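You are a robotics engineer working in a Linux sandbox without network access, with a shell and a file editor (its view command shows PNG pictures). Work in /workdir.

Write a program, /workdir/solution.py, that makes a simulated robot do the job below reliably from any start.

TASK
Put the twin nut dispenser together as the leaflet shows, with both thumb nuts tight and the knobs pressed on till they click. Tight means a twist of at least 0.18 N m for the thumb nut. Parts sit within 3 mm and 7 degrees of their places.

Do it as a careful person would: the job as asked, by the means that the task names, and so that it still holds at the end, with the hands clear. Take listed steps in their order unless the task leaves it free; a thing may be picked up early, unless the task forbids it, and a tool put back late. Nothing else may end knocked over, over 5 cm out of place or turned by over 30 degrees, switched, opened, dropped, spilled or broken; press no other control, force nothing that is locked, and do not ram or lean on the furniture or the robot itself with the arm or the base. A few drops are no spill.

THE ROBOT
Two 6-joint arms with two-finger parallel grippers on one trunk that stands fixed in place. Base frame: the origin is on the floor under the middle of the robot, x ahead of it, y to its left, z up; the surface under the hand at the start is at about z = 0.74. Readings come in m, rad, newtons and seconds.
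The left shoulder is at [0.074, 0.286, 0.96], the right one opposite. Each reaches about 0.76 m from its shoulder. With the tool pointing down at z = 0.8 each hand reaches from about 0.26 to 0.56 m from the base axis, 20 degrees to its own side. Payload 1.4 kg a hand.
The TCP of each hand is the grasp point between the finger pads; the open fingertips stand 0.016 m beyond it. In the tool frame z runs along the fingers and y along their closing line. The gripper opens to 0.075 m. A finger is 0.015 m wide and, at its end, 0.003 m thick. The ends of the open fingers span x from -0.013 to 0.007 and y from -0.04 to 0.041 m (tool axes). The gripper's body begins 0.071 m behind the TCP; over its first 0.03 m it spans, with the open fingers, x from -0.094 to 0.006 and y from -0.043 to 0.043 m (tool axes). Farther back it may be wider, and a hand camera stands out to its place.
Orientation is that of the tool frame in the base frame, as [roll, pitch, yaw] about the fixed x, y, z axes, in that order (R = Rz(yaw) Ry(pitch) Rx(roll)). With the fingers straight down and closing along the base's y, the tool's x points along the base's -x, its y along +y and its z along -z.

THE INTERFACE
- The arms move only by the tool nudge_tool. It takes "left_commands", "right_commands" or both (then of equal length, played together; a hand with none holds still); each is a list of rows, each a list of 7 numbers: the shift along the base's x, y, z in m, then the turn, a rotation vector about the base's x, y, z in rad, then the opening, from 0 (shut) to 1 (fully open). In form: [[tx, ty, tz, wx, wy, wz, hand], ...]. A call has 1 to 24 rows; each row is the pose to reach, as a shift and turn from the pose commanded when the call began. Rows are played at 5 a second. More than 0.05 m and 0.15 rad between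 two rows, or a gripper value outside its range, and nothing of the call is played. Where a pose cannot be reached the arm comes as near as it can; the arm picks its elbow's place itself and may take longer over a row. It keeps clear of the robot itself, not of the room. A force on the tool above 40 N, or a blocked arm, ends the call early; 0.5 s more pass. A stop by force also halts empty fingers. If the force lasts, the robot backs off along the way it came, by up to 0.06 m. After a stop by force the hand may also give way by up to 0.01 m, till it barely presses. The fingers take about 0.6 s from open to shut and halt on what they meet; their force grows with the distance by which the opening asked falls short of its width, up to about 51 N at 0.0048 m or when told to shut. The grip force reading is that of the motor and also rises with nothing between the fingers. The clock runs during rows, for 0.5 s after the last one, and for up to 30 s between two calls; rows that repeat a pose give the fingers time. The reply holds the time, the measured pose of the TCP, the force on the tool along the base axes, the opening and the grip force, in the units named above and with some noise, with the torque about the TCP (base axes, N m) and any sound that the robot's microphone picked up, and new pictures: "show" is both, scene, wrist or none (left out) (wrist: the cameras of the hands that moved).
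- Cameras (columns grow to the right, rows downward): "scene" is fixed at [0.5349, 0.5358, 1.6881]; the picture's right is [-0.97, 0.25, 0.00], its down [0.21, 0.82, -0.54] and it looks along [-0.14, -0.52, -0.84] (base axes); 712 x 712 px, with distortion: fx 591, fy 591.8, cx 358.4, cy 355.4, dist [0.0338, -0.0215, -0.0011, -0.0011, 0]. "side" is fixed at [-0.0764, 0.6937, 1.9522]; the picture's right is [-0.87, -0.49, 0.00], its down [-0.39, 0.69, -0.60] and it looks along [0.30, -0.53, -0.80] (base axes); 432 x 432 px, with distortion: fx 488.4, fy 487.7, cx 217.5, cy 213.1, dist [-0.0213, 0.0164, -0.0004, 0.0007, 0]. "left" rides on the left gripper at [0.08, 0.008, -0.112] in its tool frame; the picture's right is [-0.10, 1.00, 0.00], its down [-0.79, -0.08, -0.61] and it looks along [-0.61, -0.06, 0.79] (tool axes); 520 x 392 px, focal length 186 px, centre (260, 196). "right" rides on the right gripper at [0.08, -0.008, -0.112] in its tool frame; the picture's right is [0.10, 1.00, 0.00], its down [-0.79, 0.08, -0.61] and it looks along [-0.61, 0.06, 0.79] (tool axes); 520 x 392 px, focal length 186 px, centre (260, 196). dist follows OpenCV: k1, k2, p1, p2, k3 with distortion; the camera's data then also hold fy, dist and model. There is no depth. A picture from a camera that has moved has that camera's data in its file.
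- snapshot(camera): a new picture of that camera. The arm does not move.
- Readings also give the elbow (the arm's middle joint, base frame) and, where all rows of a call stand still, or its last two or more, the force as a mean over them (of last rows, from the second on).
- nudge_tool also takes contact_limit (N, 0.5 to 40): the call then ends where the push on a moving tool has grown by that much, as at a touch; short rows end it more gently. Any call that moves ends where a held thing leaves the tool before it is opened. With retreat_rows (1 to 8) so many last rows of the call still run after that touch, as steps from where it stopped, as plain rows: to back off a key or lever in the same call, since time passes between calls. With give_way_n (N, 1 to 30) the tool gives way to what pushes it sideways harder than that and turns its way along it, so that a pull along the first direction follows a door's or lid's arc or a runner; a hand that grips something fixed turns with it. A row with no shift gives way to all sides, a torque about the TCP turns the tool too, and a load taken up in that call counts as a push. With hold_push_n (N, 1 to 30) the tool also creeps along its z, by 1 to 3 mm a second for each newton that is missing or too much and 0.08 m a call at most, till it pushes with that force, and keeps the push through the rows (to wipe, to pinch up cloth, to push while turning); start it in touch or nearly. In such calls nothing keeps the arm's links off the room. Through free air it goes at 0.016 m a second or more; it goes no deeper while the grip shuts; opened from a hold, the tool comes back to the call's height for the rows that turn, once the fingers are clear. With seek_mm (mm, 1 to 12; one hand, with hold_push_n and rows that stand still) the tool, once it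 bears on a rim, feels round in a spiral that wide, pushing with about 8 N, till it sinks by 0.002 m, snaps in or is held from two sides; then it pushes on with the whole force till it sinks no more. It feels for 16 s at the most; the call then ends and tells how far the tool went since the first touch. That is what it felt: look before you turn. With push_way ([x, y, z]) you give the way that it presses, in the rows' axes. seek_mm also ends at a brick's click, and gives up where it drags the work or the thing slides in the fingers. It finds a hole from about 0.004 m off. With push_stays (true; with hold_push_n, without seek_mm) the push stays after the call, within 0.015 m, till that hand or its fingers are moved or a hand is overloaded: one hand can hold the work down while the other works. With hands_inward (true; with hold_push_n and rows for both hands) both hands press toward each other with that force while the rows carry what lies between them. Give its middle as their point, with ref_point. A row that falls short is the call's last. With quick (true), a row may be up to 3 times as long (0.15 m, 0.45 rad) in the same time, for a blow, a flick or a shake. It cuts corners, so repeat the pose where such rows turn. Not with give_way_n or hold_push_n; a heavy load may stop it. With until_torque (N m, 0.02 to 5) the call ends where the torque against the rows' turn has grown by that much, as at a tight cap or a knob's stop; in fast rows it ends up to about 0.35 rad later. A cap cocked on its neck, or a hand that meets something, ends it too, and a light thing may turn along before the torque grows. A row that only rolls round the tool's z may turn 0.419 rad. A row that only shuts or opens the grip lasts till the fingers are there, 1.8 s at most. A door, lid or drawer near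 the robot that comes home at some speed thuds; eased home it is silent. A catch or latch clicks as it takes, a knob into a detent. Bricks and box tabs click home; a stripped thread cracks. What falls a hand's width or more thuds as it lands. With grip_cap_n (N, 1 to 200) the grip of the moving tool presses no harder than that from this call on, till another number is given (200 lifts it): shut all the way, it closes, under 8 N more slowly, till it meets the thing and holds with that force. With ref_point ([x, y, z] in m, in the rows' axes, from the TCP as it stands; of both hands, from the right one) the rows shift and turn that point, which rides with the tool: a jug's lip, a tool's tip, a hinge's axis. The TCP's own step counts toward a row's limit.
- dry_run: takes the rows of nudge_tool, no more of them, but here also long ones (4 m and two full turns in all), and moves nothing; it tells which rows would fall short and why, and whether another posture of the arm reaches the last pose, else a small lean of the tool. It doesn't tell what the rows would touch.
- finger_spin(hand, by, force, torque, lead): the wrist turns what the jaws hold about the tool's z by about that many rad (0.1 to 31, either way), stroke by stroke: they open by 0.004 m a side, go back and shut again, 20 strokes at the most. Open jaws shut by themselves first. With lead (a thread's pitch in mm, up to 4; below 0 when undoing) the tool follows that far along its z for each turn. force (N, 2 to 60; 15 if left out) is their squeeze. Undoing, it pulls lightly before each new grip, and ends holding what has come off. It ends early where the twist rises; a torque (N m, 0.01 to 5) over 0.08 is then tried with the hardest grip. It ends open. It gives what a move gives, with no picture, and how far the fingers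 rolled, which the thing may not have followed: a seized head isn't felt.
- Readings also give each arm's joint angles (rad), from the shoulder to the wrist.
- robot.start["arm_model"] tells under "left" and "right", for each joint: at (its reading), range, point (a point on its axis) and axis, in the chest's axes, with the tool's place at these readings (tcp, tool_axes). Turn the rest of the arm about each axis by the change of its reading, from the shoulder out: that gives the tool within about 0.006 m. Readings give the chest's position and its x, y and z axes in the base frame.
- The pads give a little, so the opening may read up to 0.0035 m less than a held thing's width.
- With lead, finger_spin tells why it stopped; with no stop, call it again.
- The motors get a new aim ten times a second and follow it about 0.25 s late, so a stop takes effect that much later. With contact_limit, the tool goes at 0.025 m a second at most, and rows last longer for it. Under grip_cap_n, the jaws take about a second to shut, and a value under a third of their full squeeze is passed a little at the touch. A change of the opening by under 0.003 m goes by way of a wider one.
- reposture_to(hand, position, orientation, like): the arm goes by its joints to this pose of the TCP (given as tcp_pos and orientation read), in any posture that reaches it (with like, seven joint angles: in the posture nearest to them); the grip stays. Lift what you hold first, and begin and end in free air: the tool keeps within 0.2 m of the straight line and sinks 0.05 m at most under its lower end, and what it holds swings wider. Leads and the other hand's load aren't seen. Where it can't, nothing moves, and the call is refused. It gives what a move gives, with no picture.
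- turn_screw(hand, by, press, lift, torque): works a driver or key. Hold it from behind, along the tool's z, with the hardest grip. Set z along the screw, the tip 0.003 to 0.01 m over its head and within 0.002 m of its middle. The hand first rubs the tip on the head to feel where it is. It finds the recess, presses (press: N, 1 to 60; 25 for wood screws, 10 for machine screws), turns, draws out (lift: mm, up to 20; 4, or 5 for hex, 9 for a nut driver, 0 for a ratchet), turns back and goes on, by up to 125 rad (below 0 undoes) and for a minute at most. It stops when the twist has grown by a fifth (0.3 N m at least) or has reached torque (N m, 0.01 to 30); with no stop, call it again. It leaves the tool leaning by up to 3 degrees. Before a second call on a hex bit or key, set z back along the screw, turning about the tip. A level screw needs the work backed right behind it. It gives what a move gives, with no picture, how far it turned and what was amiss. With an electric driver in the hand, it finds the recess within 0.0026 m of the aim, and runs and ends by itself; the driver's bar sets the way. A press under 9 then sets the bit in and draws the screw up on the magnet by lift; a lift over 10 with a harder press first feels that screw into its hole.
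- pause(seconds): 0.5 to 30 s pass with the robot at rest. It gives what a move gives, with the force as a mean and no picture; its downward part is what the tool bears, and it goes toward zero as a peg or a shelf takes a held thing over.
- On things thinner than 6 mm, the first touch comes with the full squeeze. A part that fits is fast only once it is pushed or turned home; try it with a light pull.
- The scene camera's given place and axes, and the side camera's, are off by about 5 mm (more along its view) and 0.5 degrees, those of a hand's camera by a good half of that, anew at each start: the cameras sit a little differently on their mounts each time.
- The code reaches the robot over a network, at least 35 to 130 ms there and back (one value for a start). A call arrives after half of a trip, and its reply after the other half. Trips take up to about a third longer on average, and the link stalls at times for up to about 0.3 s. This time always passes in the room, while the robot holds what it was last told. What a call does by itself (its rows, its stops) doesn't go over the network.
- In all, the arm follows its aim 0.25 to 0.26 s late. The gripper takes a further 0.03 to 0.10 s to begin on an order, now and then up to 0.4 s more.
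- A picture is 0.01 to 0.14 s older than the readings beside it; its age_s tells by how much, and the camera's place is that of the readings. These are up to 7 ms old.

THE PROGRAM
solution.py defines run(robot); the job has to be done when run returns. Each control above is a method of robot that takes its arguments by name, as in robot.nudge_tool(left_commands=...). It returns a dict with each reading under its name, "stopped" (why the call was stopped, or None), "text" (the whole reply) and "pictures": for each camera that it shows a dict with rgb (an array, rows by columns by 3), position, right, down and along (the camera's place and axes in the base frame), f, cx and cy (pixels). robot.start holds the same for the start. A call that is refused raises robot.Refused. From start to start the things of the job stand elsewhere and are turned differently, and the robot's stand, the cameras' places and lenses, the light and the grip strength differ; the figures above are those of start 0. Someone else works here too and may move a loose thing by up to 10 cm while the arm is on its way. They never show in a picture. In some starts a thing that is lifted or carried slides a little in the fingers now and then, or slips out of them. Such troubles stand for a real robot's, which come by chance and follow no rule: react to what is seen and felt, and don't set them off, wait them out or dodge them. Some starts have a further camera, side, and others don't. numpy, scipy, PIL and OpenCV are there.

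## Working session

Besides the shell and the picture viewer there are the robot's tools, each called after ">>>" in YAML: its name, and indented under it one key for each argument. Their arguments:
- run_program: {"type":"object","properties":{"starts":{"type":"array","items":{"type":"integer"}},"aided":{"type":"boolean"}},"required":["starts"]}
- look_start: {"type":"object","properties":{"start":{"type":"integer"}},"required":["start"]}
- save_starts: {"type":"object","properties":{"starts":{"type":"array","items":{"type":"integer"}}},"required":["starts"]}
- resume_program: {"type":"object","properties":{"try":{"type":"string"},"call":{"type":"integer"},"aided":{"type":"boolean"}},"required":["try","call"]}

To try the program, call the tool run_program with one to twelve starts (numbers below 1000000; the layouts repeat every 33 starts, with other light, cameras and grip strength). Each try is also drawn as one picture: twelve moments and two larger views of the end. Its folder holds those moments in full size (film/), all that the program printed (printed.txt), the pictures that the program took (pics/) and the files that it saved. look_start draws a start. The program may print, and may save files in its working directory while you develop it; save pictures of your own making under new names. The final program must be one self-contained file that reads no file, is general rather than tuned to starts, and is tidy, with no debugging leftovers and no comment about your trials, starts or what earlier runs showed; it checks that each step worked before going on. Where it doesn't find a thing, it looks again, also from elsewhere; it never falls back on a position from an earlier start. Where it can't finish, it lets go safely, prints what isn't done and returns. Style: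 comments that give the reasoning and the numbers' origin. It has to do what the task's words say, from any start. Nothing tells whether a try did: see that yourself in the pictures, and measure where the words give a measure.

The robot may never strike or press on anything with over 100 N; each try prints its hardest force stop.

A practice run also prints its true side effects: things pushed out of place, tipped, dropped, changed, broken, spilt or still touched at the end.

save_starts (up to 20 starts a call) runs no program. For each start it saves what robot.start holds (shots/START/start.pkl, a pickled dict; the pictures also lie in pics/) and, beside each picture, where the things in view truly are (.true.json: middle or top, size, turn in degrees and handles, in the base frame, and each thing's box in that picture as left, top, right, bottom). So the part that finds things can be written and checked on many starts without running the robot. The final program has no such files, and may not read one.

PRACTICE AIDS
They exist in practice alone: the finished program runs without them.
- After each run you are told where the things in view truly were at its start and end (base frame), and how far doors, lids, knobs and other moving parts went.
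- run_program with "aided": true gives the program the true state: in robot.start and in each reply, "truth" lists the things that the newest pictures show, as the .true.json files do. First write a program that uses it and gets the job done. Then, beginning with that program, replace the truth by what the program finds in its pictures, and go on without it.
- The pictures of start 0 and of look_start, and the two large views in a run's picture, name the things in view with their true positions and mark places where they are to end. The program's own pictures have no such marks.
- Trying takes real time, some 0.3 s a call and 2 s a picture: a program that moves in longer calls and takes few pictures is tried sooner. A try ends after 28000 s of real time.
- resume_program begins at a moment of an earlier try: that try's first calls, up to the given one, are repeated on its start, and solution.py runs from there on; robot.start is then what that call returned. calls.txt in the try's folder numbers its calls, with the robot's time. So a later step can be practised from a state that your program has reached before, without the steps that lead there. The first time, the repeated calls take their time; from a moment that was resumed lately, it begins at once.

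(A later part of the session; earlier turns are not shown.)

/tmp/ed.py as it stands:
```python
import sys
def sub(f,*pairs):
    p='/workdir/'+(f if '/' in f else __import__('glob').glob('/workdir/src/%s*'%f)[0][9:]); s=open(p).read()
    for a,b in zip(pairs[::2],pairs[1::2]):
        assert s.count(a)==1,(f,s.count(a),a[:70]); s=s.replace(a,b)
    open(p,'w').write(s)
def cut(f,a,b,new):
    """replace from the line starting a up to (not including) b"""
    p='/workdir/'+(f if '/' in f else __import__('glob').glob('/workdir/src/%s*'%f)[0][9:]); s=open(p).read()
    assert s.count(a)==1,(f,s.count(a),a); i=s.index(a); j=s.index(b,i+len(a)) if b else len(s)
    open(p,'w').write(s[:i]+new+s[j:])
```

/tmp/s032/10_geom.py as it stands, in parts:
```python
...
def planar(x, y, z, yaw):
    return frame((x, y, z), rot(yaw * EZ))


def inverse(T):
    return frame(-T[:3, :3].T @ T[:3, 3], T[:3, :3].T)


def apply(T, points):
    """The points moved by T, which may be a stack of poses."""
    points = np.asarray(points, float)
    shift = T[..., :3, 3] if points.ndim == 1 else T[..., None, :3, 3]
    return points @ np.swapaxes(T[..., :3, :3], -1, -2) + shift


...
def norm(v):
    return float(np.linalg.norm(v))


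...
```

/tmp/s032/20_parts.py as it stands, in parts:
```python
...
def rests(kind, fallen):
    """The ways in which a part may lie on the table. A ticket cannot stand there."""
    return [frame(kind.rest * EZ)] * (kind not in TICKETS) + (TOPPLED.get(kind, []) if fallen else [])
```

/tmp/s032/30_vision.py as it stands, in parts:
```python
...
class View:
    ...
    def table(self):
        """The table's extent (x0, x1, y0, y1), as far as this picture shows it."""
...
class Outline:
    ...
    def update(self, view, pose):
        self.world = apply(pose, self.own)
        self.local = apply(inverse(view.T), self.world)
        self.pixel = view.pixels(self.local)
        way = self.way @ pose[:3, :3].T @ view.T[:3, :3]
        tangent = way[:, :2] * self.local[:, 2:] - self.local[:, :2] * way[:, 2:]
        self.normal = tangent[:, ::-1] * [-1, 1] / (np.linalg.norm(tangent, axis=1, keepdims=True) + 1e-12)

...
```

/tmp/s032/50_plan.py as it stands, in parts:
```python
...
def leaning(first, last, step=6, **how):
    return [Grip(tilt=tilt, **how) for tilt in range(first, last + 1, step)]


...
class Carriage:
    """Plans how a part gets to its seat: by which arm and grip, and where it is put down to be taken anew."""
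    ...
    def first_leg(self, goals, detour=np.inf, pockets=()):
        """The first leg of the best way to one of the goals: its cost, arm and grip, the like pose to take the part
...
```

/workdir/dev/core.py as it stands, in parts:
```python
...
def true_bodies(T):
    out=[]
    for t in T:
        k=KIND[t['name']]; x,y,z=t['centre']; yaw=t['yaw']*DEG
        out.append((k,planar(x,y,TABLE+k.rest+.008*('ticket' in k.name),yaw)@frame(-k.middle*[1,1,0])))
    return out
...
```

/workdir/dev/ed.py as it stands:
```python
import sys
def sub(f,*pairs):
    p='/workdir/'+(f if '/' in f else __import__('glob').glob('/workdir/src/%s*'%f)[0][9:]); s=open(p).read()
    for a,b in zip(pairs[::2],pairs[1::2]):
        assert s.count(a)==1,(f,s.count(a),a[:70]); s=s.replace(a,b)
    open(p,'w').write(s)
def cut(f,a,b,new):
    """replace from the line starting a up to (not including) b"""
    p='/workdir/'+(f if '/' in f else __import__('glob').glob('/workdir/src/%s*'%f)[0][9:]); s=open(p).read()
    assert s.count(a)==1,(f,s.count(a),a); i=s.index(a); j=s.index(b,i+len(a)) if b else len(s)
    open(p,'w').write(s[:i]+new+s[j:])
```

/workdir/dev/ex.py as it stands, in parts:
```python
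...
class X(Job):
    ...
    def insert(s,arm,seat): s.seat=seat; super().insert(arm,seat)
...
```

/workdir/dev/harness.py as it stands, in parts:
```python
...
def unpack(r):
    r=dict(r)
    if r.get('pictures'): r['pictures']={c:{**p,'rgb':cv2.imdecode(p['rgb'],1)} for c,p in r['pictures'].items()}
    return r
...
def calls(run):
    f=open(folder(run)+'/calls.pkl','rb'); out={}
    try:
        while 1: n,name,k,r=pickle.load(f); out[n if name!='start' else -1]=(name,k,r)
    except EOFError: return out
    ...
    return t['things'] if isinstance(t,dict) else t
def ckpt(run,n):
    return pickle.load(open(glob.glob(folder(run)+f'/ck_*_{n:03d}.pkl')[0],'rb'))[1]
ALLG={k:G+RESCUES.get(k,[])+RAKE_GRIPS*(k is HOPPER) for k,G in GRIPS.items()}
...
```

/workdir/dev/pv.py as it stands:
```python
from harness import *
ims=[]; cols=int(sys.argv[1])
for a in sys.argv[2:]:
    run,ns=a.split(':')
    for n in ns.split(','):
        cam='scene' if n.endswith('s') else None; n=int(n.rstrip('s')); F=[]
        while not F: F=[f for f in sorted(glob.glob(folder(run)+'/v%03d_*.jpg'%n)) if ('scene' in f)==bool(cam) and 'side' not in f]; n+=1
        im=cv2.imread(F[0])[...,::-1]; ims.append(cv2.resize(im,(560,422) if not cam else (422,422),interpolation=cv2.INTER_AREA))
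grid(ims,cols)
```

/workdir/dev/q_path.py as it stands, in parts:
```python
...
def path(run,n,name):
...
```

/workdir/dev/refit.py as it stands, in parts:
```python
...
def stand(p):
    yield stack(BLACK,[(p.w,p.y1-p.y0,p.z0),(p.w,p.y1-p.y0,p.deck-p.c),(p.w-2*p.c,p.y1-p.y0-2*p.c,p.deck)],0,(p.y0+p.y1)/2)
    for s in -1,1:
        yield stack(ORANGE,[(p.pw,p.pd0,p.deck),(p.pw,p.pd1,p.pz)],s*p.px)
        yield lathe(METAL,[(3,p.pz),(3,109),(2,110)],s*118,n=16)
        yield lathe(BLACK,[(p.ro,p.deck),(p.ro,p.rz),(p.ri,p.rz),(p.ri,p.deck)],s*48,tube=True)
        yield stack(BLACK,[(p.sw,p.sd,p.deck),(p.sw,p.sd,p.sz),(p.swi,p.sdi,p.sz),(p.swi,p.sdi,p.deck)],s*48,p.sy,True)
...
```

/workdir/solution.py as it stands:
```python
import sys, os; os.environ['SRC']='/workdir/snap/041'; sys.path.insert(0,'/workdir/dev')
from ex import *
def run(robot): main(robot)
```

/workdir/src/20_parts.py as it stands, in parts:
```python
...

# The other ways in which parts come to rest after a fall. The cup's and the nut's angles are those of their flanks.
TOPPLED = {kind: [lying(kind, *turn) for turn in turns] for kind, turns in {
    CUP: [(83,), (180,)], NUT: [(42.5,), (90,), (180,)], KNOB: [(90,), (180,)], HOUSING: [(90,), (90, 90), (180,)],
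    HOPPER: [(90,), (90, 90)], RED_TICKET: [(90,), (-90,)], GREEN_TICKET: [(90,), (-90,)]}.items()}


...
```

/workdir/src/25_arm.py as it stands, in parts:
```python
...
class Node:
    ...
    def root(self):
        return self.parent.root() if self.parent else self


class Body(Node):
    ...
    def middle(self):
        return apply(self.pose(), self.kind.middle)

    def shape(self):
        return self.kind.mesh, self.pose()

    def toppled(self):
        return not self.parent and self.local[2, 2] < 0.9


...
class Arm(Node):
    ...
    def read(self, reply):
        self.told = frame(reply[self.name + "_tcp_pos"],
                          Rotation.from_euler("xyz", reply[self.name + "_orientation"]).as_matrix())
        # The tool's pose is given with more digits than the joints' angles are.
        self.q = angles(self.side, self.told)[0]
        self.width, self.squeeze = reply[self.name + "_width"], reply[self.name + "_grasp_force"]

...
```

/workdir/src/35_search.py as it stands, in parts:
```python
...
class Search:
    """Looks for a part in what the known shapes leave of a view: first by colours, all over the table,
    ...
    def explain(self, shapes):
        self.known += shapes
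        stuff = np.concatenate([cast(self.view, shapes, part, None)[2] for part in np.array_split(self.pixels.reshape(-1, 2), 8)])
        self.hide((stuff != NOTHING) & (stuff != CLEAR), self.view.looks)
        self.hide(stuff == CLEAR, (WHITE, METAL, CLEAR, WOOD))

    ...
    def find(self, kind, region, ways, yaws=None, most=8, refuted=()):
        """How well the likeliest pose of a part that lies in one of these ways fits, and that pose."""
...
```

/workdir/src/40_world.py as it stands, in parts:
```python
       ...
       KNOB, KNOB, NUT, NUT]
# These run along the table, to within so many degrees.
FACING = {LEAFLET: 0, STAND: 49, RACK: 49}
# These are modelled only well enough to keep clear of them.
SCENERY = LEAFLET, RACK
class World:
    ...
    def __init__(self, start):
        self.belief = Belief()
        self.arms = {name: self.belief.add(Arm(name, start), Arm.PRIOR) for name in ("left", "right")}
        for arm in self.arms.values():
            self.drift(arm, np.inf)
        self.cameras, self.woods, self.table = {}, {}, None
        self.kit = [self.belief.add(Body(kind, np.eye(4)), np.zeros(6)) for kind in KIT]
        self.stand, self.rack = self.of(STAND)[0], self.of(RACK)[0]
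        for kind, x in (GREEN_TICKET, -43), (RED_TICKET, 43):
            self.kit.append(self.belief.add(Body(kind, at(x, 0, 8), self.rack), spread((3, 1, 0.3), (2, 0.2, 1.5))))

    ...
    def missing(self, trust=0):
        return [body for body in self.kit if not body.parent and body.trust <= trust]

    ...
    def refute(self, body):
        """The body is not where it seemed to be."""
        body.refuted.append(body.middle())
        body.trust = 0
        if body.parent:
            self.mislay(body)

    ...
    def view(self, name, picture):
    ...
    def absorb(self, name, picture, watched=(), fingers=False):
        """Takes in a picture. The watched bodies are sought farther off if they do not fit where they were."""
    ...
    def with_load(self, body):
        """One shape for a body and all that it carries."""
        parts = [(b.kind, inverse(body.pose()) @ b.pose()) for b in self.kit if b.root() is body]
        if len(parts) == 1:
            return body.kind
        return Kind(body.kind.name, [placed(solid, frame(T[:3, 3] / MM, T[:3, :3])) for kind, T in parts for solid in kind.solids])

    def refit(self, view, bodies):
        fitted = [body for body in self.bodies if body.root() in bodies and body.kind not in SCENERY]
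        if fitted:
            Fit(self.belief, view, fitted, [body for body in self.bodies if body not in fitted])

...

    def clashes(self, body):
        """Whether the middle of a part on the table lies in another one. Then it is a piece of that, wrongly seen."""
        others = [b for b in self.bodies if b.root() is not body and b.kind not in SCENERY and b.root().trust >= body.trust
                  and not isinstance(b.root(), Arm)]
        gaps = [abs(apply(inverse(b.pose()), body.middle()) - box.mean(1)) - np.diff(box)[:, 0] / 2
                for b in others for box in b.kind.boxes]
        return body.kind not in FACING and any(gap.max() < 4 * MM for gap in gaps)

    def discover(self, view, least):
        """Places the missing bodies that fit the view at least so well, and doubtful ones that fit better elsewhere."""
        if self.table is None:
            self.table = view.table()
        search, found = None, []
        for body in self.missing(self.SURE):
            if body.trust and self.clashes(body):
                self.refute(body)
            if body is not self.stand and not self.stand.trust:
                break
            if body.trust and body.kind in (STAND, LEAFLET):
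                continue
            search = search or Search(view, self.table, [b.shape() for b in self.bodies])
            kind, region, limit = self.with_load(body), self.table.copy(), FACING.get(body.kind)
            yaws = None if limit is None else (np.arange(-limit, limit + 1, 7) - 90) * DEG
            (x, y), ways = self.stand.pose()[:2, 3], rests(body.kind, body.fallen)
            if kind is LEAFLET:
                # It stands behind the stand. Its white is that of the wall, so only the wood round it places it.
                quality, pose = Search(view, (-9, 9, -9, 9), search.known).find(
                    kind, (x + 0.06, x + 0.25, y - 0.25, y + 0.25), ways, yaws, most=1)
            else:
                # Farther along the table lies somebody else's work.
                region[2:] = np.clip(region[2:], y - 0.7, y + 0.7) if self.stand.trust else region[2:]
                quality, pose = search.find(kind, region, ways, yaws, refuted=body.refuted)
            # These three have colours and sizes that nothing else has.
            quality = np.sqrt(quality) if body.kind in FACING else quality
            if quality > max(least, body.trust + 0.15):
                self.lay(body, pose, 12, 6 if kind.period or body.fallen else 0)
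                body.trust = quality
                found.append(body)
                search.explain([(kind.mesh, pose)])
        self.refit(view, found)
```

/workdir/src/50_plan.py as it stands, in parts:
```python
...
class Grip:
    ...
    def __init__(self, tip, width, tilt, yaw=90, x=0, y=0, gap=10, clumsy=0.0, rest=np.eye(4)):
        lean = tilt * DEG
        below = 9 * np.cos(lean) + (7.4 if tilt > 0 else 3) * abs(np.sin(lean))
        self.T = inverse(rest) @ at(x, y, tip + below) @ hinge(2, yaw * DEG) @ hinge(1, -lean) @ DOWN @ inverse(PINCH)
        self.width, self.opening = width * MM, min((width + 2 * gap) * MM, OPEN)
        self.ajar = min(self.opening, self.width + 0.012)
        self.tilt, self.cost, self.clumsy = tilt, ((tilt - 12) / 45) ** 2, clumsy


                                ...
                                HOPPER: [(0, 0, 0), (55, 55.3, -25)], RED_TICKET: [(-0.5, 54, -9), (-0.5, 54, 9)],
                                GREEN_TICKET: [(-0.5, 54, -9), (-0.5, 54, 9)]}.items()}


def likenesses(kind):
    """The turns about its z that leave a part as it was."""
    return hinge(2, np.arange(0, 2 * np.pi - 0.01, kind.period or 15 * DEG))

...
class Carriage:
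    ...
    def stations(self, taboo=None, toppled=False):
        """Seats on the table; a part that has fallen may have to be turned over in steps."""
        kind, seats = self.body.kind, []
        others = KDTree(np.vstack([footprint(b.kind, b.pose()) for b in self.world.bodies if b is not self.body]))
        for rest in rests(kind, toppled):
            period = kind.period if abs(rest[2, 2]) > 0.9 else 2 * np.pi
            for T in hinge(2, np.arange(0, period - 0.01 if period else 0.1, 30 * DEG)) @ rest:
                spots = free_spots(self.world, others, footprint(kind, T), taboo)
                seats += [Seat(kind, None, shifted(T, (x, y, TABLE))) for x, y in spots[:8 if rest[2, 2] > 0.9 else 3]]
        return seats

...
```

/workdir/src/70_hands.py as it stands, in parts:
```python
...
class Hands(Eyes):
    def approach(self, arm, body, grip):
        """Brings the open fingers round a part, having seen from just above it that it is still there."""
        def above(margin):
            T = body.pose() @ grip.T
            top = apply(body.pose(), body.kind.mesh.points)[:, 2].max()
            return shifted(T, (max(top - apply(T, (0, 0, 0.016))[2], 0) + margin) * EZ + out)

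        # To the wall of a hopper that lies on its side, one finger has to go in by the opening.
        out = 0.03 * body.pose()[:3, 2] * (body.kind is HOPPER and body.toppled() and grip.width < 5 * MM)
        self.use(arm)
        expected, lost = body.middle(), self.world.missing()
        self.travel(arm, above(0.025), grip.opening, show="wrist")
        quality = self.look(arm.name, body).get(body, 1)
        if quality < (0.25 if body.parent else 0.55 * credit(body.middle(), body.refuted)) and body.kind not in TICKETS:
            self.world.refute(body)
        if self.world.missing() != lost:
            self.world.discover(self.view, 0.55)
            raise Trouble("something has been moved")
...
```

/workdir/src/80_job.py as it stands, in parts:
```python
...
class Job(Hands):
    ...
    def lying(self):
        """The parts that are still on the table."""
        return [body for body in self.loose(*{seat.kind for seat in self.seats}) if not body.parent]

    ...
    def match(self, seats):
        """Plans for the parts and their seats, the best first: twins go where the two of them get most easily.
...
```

```bash
cd /workdir/dev; python3 - <<'EOF'
from ed import *
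cut('40','    def clashes(self, body):',None,'''    def clashes(self, body):
        """Whether the middle of a part on the table lies in another thing. Then it is a piece of that, wrongly seen."""
        others = [b for b in self.bodies if b.root() is not body and not isinstance(b.root(), Arm)
                  and b.root().trust >= min(body.trust, self.SEEN)]
        gaps = [abs(apply(inverse(b.pose()), body.middle()) - box.mean(1)) - np.diff(box)[:, 0] / 2
                for b in others for box in b.kind.boxes]
        return body.kind not in (STAND, *SCENERY) and any(gap.max() < 4 * MM for gap in gaps)

    def vote(self, view, leaflet):
        """The leaflet stands behind the stand, along the table. Its white is that of the wall and of the hoppers,
        so one view may well misplace it: it is put where the most of ten views agree."""
        x, y = self.stand.pose()[:2, 3]
        search = Search(view, (-9, 9, -9, 9), [b.shape() for b in self.bodies if b.root().trust > self.SURE])
        quality, pose = search.find(LEAFLET, (x + 0.06, x + 0.25, y - 0.25, y + 0.25), [np.eye(4)], [-np.pi / 2], most=4)
        if quality > 0.25:
            self.votes.append((quality, pose))
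            backing = [own + sum(q for q, other in self.votes if norm((T - other)[:3, 3]) < 0.03) for own, T in self.votes]
            self.lay(leaflet, self.votes[np.argmax(backing)][1], 12, 0)
            leaflet.trust = self.SEEN if len(self.votes) < 10 else 1

    def discover(self, view, least):
        """Places the missing bodies that fit the view at least so well, and doubtful ones that fit better elsewhere."""
        if self.table is None:
            self.table = view.table()
        search, found = None, []
        for body in self.missing(self.SURE):
            if body.trust and self.clashes(body):
                self.refute(body)
            if body is not self.stand and not self.stand.trust:
                break
            if body.kind is LEAFLET:
                search = self.vote(view, body)
            elif not (body.trust and body is self.stand):
                search = search or Search(view, self.table, [b.shape() for b in self.bodies])
                kind, region, y = self.with_load(body), self.table.copy(), self.stand.pose()[1, 3]
                # Farther along the table lies somebody else's work.
                region[2:] = np.clip(region[2:], y - 0.7, y + 0.7) if self.stand.trust else region[2:]
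                yaws = (np.arange(-49, 50, 7) - 90) * DEG if body.kind in ALONG else None
                quality, pose = search.find(kind, region, rests(body.kind, body.fallen), yaws, refuted=body.refuted)
                quality = np.sqrt(quality) if body.kind in ALONG else quality
                if quality > max(least, body.trust + 0.15):
                    self.lay(body, pose, 12, 6 if kind.period or body.fallen else 0)
                    body.trust = quality
                    found.append(body)
                    search.explain([(kind.mesh, pose)])
        self.refit(view, found)
''')
sub('40','''# These run along the table, to within so many degrees.
FACING = {LEAFLET: 0, STAND: 49, RACK: 49}
''','''# These run roughly along the table, and have colours and sizes that nothing else has.
ALONG = STAND, RACK
''','self.cameras, self.woods, self.table = {}, {}, None','self.cameras, self.woods, self.table, self.votes = {}, {}, None, []',
'''                search = self.vote(view, body)
''','''                self.vote(view, body)
                search = None
''')
EOF
grep -n "FACING\|ALONG\b" ../src/*.py *.py | cut -c1-120; cat > t_sv.py <<'EOF'
from harness import *
from t_survey import audit
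for run in sys.argv[1:]:
    C=calls(run); st=int(run.split('_')[1]); w=World(C[-1][2]); t0=time.time()
    for n in [-1,1,2,3,4,5,6,7,8,9]:
        r=unpack(C[n][2])
        if 'left_width' in r: w.read(r)
        for c in ('scene','side','left','right'):
            if c in r.get('pictures',{}):
                v,seen=w.absorb(c,r['pictures'][c],fingers=c in w.arms and n<8)
                if c in('scene','side') or n>0: w.discover(v,.55)
    T=C[-1][2].get('truth'); T=T['things'] if isinstance(T,dict) else T
    TB=true_bodies(T); bad=[]
    for b in w.bodies:
        e=[norm((b.pose()-U)[:3,3]) for k,U in TB if k is b.kind]
        if e and (min(e)>.025 and b.kind not in(NUT,KNOB) or b.root().trust<.75): bad.append('%s:%d/t%d'%(b.kind.name[:7],min(e)*1e3,b.root().trust*100))
    L=w.of(LEAFLET)[0]
    print(run,st%33,'%.0fs'%(time.time()-t0),'leaf',int((L.pose()-w.stand.pose())[1,3]*1e3),len(w.votes),bad,[b.kind.name for b in w.missing()],flush=True)
EOF
(timeout 500 python3 t_sv.py 041_265 039_231 041_249 041_253 039_217 041_276 039_211 033_154 041_269 > /tmp/la.txt 2>&1 &); timeout 500 python3 t_sv.py 037_180 037_194 041_252 039_208 037_185 037_166 037_177 033_164 041_275 > /tmp/lb.txt 2>&1; sleep 8; echo; cat /tmp/la.txt /tmp/lb.txt
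```

```text
../src/40_world.py:9:ALONG = STAND, RACK
../src/40_world.py:256:                yaws = (np.arange(-49, 50, 7) - 90) * DEG if body.kind in ALONG else None
../src/40_world.py:258:                quality = np.sqrt(quality) if body.kind in ALONG else quality

041_265 1 12s leaf -2 9 [] []
039_231 0 16s leaf 81 8 [] []
041_249 18 12s leaf -14 10 [] []
041_253 22 16s leaf 118 6 ['hopper:3/t58'] []
039_217 19 14s leaf 85 10 ['green t:7/t74', 'red tic:8/t74'] []
041_276 12 12s leaf 14 9 [] []
039_211 13 14s leaf 27 8 [] []
033_154 22 13s leaf 102 9 [] []
041_269 5 12s leaf 11 10 [] []
037_180 15 14s leaf -112 7 [] []
037_194 29 13s leaf 37 9 [] []
041_252 21 15s leaf 71 9 ['red lid:12/t45'] []
039_208 10 12s leaf -9 9 [] []
037_185 20 13s leaf -32 8 [] []
037_166 1 13s leaf -6 9 ['hopper:7/t73'] []
037_177 12 13s leaf 16 8 [] []
033_164 32 12s leaf 52 10 [] []
041_275 11 11s leaf 37 10 [] []
```

```bash
cd /workdir/dev; python3 - <<'EOF'
from ed import *
sub('20','''# The other ways in which parts come to rest after a fall. The cup's and the nut's angles are those of their flanks.
''','''# The other ways in which parts come to rest after a fall. The cup's and the nut's angles are those of their flanks;
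# a lid leans on its handle and one long edge.
''','''    HOPPER: [(90,), (90, 90)], RED_TICKET: [(90,), (-90,)], GREEN_TICKET: [(90,), (-90,)]}.items()}
''','''    HOPPER: [(90,), (90, 90)], **dict.fromkeys(LIDS, [(145,), (180,)]), **dict.fromkeys(TICKETS, [(90,), (-90,)])}.items()}
''')
sub('50','''        self.tilt, self.cost, self.clumsy = tilt, ((tilt - 12) / 45) ** 2, clumsy
''','''        self.tilt, self.cost, self.clumsy, self.up = tilt, ((tilt - 12) / 45) ** 2, clumsy, rest[2, :3]
''','''                                GREEN_TICKET: [(-0.5, 54, -9), (-0.5, 54, 9)]}.items()}
''','''                                GREEN_TICKET: [(-0.5, 54, -9), (-0.5, 54, 9)]}.items()}
# A lid on its back is pinched at its raised edge to be turned over; by its plug, it can only be moved.
RESCUES.update(dict.fromkeys(LIDS, [
    g for yaw in (0, 180) for g in leaning(-48, 48, 12, tip=37, width=11.8, y=8, yaw=yaw, gap=8, rest=lying(RED_LID, 90), clumsy=np.inf)
    + leaning(-36, 36, 12, tip=20, width=49.5, yaw=yaw, gap=5, rest=lying(RED_LID, 180), clumsy=np.inf)]))
''','''        for rest in rests(kind, toppled):
''','''        # With a finger under it, a lid is let go of aslant, and drops flat.
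        for rest in rests(kind, toppled) + [lying(kind, 45)] * (toppled and kind in LIDS):
''')
sub('70','''        # To the wall of a hopper that lies on its side, one finger has to go in by the opening.
        out = 0.03 * body.pose()[:3, 2] * (body.kind is HOPPER and body.toppled() and grip.width < 5 * MM)
''','''        # One finger has to go in by the opening of a hopper that lies on its side, or under a leaning lid.
        out = 0.03 * body.pose()[:3, :3] @ grip.up * (body.toppled() and (body.kind in LIDS or grip.width < 3 * MM))
''')
EOF
cat > t_lid.py <<'EOF'
from ex import *
d=ckpt('041_269',399); w=d['world']
for b in w.kit: b.home=None
b=w.of(RED_LID)[0]; seat=[s for s in d['seats'] if s.kind is RED_LID][0]
for xy in eval(sys.argv[1]):
  out=[]
  for tip,yaw in [(145,y) for y in range(0,360,45)]+[(180,20)]:
    w.lay(b,planar(*xy,TABLE,yaw*DEG)@lying(RED_LID,tip),3,3); b.trust=.9; b.fallen=True; t0=time.time()
    c,arm,g,here,there,s=Carriage(w,b).first_leg([seat],3)
    out.append('%d:%s'%(yaw,'-' if np.isinf(c) else '%s%d/w%d>%d(%.0f)'%(arm.name[0],g.tilt,g.width*1e3,np.arccos(there[2,2])/DEG,c)))
  print(xy,*out,'%.0fs'%(time.time()-t0),flush=True)
EOF
(python3 t_lid.py "[(.54,.2),(.35,0)]" > /tmp/la.txt 2>&1 &); python3 t_lid.py "[(.4,.35),(.6,.4)]"; sleep 5; cat /tmp/la.txt
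```

```text
(0.4, 0.35) 0:l24/w11>45(6) 45:l36/w11>45(11) 90:l12/w49>145(13) 135:l12/w49>145(13) 180:l24/w11>45(6) 225:l24/w11>45(6) 270:l24/w11>45(7) 315:l12/w11>45(6) 20:l12/w49>145(12) 4s
(0.6, 0.4) 0:l24/w11>45(6) 45:l12/w49>145(13) 90:l12/w49>145(13) 135:l12/w49>145(13) 180:l48/w11>45(7) 225:l24/w11>45(6) 270:l12/w11>45(6) 315:l12/w11>45(6) 20:l36/w49>145(12) 4s
(0.54, 0.2) 0:l12/w49>145(13) 45:l12/w49>145(13) 90:l24/w49>145(13) 135:l48/w11>45(8) 180:l24/w11>45(6) 225:l24/w11>45(6) 270:l0/w11>45(7) 315:l36/w49>145(14) 20:l24/w49>145(12) 4s
(0.35, 0) 0:r12/w11>45(6) 45:r48/w11>45(11) 90:l12/w49>145(13) 135:l12/w49>145(13) 180:l24/w11>45(6) 225:r12/w11>45(6) 270:l-24/w11>45(7) 315:l12/w11>45(6) 20:r24/w49>145(12) 4s
```

```bash
cd /workdir; python3 - <<'EOF'
import sys; sys.path.insert(0,'dev')
from ed import *
sub('dev/harness.py',"def ckpt(run,n):\n","Body.home=None; World.votes=[]\ndef ckpt(run,n):\n")
EOF
sed -n '/^def main/,$p' dev/ex.py | cut -c1-200; mkdir -p snap/042; cp src/*.py snap/042/; printf "import sys, os; os.environ['SRC']='/workdir/snap/042'; sys.path.insert(0,'/workdir/dev')\nfrom ex import *\ndef run(robot): main(robot)\n" > solution.py; sed -n '397,402p' runs/041_start269/calls.txt | cut -c1-100
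```

```text
def main(robot,cls=X,until=None):
    robot=Logged(robot); t0=time.time(); resumed=robot.start['time_s']>0
    if resumed: robot.start=dict(robot.start,pictures=robot.start.get('pictures') or {})
    j=cls(robot); j.troubles=[]
    if resumed: restore(j,robot); j.resumed=True; robot.start=dict(robot.start,pictures={'scene':None})
    j.until=until
    try: j.assemble(); msg='DONE'
    except Trouble as t: msg='FAILED '+str(t)
    except KeyboardInterrupt: msg='until'
    except Exception: msg='CRASH '+traceback.format_exc()[-200:]; say(traceback.format_exc())
    say(msg)
    try: j.finish(); j.look('scene'); audit(j)
    except Exception: msg+=' FINISH '+traceback.format_exc()[-100:]
    print(msg,'| placed',sum(s.body is not None for s in j.seats),'| t %.0f wall %.0f cpu %.0f MB %d'%(robot.t,time.time()-t0,time.process_time(),resource.getrusage(0).ru_maxrss/1024),'|',j.troubles)
397 831.0 s nudge_tool
398 832.1 s nudge_tool
399 833.3 s nudge_tool
400 836.5 s nudge_tool
401 842.4 s nudge_tool
402 845.4 s nudge_tool
```

>>> resume_program:
  try: "041_start269"
  call: 399
  aided: true

```text
start 269: the program ran to its end; ended at 1099 s after 111 calls; force stops 0; side effects: none; picture: runs/042_start269/film.png
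truly, at the start (base frame, m): dispenser stand middle [0.484, -0.001, 0.795], turned -94.0 degrees; bridge plate middle [0.357, -0.022, 0.745], turned -91.0 degrees; catch cup middle [0.456, 0.341, 0.761], turned -114.0 degrees; wheel housing middle [0.571, 0.192, 0.771], turned 122.0 degrees; paddle wheel middle [0.475, 0.241, 0.758], turned -95.0 degrees; hopper middle [0.301, 0.169, 0.794], turned 89.0 degrees; red hopper lid middle [0.481, 0.48, 0.754], turned 98.0 degrees; red price ticket middle [0.69, -0.351, 0.769], turned -76.0 degrees; catch cup middle [0.365, -0.2, 0.761], turned -90.0 degrees; wheel housing middle [0.377, -0.277, 0.771], turned -73.0 degrees; paddle wheel middle [0.466, -0.218, 0.758], turned -81.0 degrees; hopper middle [0.49, -0.368, 0.794], turned 1.0 degrees; green hopper lid middle [0.377, -0.406, 0.754], turned 59.0 degrees; green price ticket middle [0.669, -0.268, 0.769], turned -76.0 degrees; thumb nut middle [0.608, 0.033, 0.748], turned -29.0 degrees; wheel knob middle [0.392, 0.465, 0.749], turned 138.0 degrees
truly, at the end (base frame, m): dispenser stand middle [0.484, -0.001, 0.795], turned -94.0 degrees; bridge plate middle [0.495, -0.001, 0.833], turned -94.0 degrees; catch cup middle [0.499, 0.045, 0.777], turned -147.0 degrees; wheel housing middle [0.498, 0.047, 0.846], turned 88.0 degrees; paddle wheel middle [0.489, 0.048, 0.864], turned -92.0 degrees; hopper middle [0.491, -0.048, 0.924], turned 88.0 degrees; red hopper lid middle [0.498, 0.047, 0.984], turned 89.0 degrees; red price ticket middle [0.441, 0.05, 0.777], turned -94.0 degrees; catch cup middle [0.492, -0.049, 0.777], turned -123.0 degrees; wheel housing middle [0.491, -0.049, 0.846], turned -92.0 degrees; paddle wheel middle [0.483, -0.049, 0.864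], turned -93.0 degrees; hopper middle [0.498, 0.047, 0.924], turned 89.0 degrees; green hopper lid middle [0.49, -0.048, 0.984], turned 88.0 degrees; green price ticket middle [0.436, -0.047, 0.777], turned -93.0 degrees; thumb nut middle [0.503, 0.116, 0.846], turned -100.0 degrees; wheel knob middle [0.451, -0.047, 0.864], turned -93.0 degrees
restore /workdir/runs/041_start269/ck_833.3_0.2456_0.2250_399.pkl 833.3_0.2455_0.2249
DONE | placed 17 | t 1099 wall 327 cpu 56 MB 229 | ['68 something has been moved', '392 stopped in row 18 (left hand): the held thing left the tool;', '401 something has been moved', '409 the fingers missed the red lid', '414 the red lid lies otherwise than it seemed']
```

```bash
cd /workdir; awk '/== green tick|== red tick/{exit} {print}' runs/042_start269/log.txt | cut -c1-130; cd dev; python3 pv.py 4 042_269:401,404,414,415,419,421,424,425
```

```text
== red lid call 0 t 833.3 cpu 1
  inspect [0.497 0.080 0.754] 0.55
  pick red lid left tilt 48 w 35.2 at [0.569 0.191 0.754] trust 1.00
    401 look lid 0.23  e-t(abs) [-5.1 10.5 -0.2]
  TROUBLE 401 something has been moved
== red lid call 401 t 842.4 cpu 3
  inspect [0.563 0.192 0.754] 0.55
  pick red lid left tilt -24 w 49.5 at [0.562 0.192 0.754] trust 0.87
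    403 look lid 0.98  e-t(abs) [-11.9 11.3 -0.1]
    408 steer 3 from 5.3 [0.4 3.1 2.5 0.1 1.2 -0.4]
  TROUBLE 409 the fingers missed the red lid
== red lid call 411 t 865.5 cpu 9
  inspect [0.562 0.192 0.754] 0.55
  inspect [0.578 0.206 0.754] 0.55
  pick red lid left tilt 54 w 35.2 at [0.565 0.191 0.754] trust 0.70
    414 look lid 0.56  e-t(abs) [9.0 16.4 -0.2]
  TROUBLE 414 the red lid lies otherwise than it seemed
== red lid call 414 t 877.6 cpu 12
  inspect [0.563 0.191 0.754] 0.55
  pick red lid left tilt 36 w 49.5 at [0.562 0.191 0.754] trust 0.84
    416 look lid 1.00  e-t(abs) [-11.2 10.4 -0.0]
    419 steer 1 from 8.5 [-0.9 -0.2 0.6 -0.3 -0.2 0.6]
    421 look lid 0.75  e-t [0.0 1.1 0.9] tilt 175
    width 52.2 in hand [0.0 -2.1 -2.4 -2.4 -0.5 1.9]
  put down [0.343 -0.178 0.766]
    423 look lid 0.86  e-t [1.2 -3.5 1.5] tilt 149
    426 look lid 0.51  e-t(abs) [-3.7 16.9 0.6]
== red lid call 426 t 912.5 cpu 21
  inspect [0.342 -0.185 0.755] 0.55
  pick red lid right tilt 12 w 49.5 at [0.337 -0.193 0.754] trust 0.84
    430 look lid 1.00  e-t(abs) [-8.9 7.8 -0.1]
    434 look lid 0.99  e-t [-0.2 -1.0 0.1] tilt 179
    width 47.4 in hand [0.7 -0.0 -0.2 0.8 -0.7 -0.1]
  put down [0.334 -0.208 0.766]
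    435 look lid 0.96  e-t [0.2 -1.1 0.1] tilt 145
    438 look lid 0.98  e-t(abs) [-8.6 8.3 -0.4]
== red lid call 438 t 945.5 cpu 28
  pick red lid right tilt 12 w 11.8 at [0.335 -0.199 0.755] trust 0.83
    440 look lid 0.82  e-t(abs) [-8.9 7.7 -0.4]
    443 steer 1 from 5.4 [0.3 -0.2 0.8 -0.2 -0.4 0.1]
    445 look lid 0.94  e-t [-0.3 -2.0 2.0] tilt 144
    width 11.5 in hand [-0.3 -0.4 0.1 -0.5 -1.8 0.0]
  put down [0.350 -0.193 0.755]
    446 look lid 0.88  e-t [0.3 -1.8 -0.7] tilt 46
    449 look lid 0.53  e-t(abs) [-3.3 21.6 11.3]
== red lid call 449 t 975.5 cpu 36
  inspect [0.357 -0.178 0.765] 0.55
  pick red lid right tilt 54 w 35.2 at [0.351 -0.192 0.754] trust 0.71
    451 look lid 1.00  e-t(abs) [-9.3 7.7 -0.2]
    455 look lid 0.91  e-t [-0.2 -1.7 1.4] tilt 0
    width 35.5 in hand [1.0 -0.1 0.7 -0.5 -0.3 0.2]
    457 look lid 0.95 hopper 0.81 off [0.4 -4.8 23.8 1.4 1.8 -4.0] e-t [0.7 0.1 -0.0] tilt 3
    460 steer 2 from 4.6 [-0.5 -1.1 14.3 0.8 -0.1 -0.4]
    461 look lid 0.96 hopper 0.73 off [-3.0 -2.0 15.8 0.6 0.2 -0.5] e-t [0.4 2.2 -0.1] tilt 1
    462 steer 1 from 5.2 [-0.1 0.2 13.1 -0.6 0.7 -0.1]
    463 right LOST ['ticket rack', 'green ticket', 'red ticket']
    463 look lid 0.95 hopper 0.77 off [-0.3 -0.1 12.2 -0.7 0.7 0.1] e-t [0.1 1.2 0.5] tilt 1
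    464 RUB from [-1.7 -1.4 5.2 -1.2 0.2 0.3] rounds 1 True [-0.2 -1.3 -0.3 -1.6 -0.0 0.0]
    465 enter True [-0.2 -1.3 -0.3 -1.6 -0.0 0.0]
    466 look lid 0.97 hopper 0.80 off [-0.3 -0.0 0.6 0.8 -0.3 -0.0] e-t [-0.3 -0.1 1.0] tilt 1
    sink True [-0.3 -0.0 0.6 0.8 -0.3 -0.0] 
    leave
    468 look lid 0.91 off [0.2 -0.0 -0.5 0.2 -0.4 -0.5] e-t [0.1 1.1 -0.1] tilt 0
```

View /workdir/v/a.png

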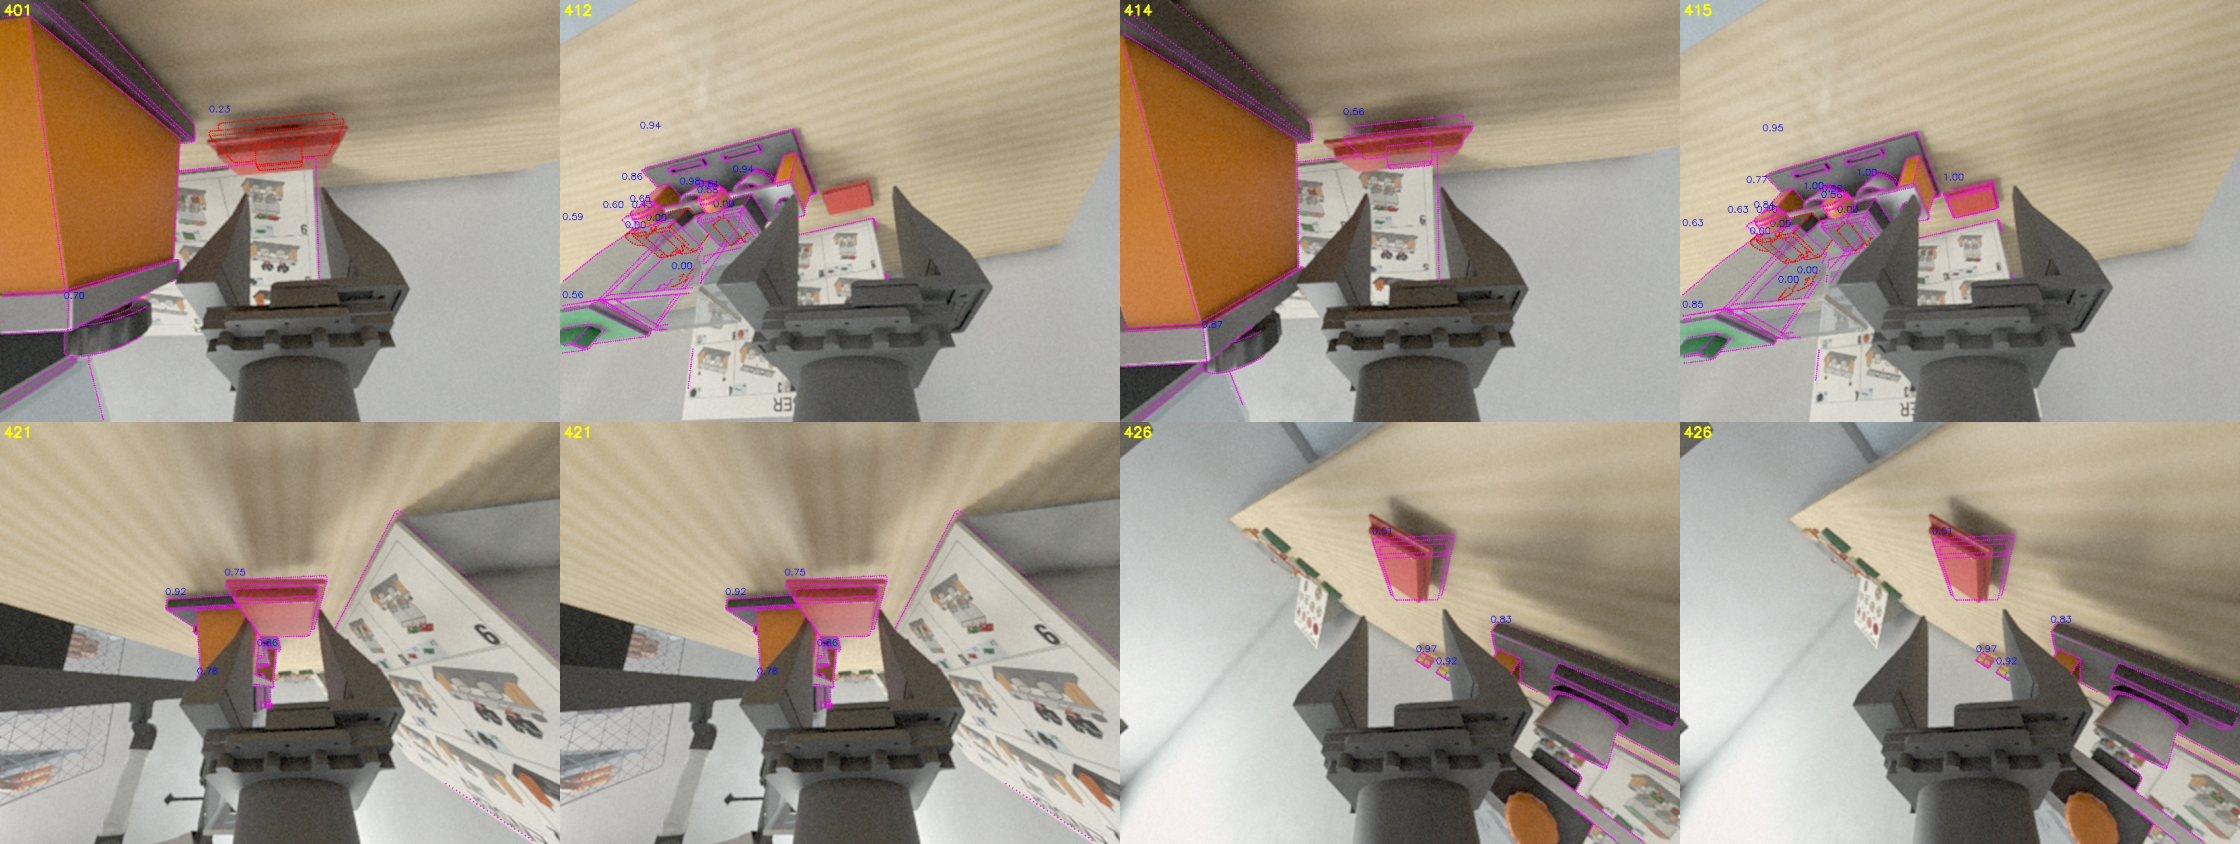

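```bash
cd /workdir/runs; python3 - <<'EOF'
import glob,re,collections
D=collections.defaultdict(list); worst=[]
for f in sorted(glob.glob('041*/log.txt')+glob.glob('039*/log.txt')):
    kind=None;n=0
    def flush():
        if kind and n: 
            D[kind].append(n)
            if n>2 and '260' not in f: worst.append((f[:12],kind,n,call,grip))
    for l in open(f):
        m=re.match(r'  pick (.*) (left|right) tilt (-?\d+)',l)
        if m: flush(); kind=m[1].split()[-1]; n=0; grip=m[2][0]+m[3]
        m=re.match(r'\s+(\d+) enter',l)
        if m: n+=1; call=m[1]
    flush()
for k,v in D.items(): print(k,sorted(collections.Counter(v).items()))
print(worst)
EOF
grep -h "LOST" 041*/log.txt | sed 's/^ *[0-9]* //' | sort | uniq -c | sort -rn | head; grep -h "twists" 041*/log.txt | awk '{print $(NF-2),$(NF-1),$NF}' | tr '\n' ';'
```

```text
cup [(1, 44), (2, 3), (3, 1)]
plate [(1, 24)]
nut [(1, 38), (2, 7), (4, 2)]
housing [(1, 43), (2, 2), (4, 1)]
wheel [(1, 43), (2, 1), (3, 1), (4, 1)]
knob [(1, 39), (2, 4), (4, 1), (5, 1), (6, 10)]
hopper [(1, 42), (2, 1)]
lid [(1, 35), (2, 4), (3, 2)]
ticket [(1, 41), (2, 1)]
[('039_start200', 'wheel', 4, '338', 'r36'), ('039_start200', 'lid', 3, '461', 'l48'), ('039_start206', 'nut', 4, '120', 'r36'), ('039_start212', 'cup', 3, '67', 'l30'), ('039_start212', 'nut', 4, '139', 'l24'), ('039_start216', 'housing', 4, '346', 'l12'), ('041_start249', 'knob', 5, '408', 'l48'), ('041_start251', 'lid', 3, '440', 'r54'), ('041_start276', 'knob', 4, '433', 'r48')]
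      3 right LOST ['red lid']
      3 left LOST ['ticket rack', 'green ticket', 'red ticket']
      2 right LOST ['paddle wheel']
      1 right LOST ['ticket rack', 'green ticket', 'red ticket']
      1 right LOST ['housing']
      1 left LOST ['green lid']
0.13 0.14 0.56;0.03 0.08 0.42;0.31 | 0.70;0.24 | 0.56;0.25 | 0.54;0.09 0.04 0.09;    twists 0.58 twists 0.58;| 0.15 0.58;0.24 | 0.42;0.11 0.16 0.64;0.04 0.10 0.38;0.29 | 0.35;0.08 0.14 0.44;| 0.10 0.40;0.29 | 0.36;0.32 | 0.33;| 0.12 0.49;0.06 0.13 0.33;0.32 | 0.53;0.08 0.09 0.51;0.06 0.11 0.60;0.06 0.14 0.48;0.02 0.17 0.34;0.25 | 0.36;0.33 | 0.38;
```

```bash
cd /workdir; cat solution.py; diff -r src snap/042 && echo same; ls runs | tail -5
```

```text
import sys, os; os.environ['SRC']='/workdir/snap/042'; sys.path.insert(0,'/workdir/dev')
from ex import *
def run(robot): main(robot)
same
041_start270
041_start271
041_start275
041_start276
042_start269
```

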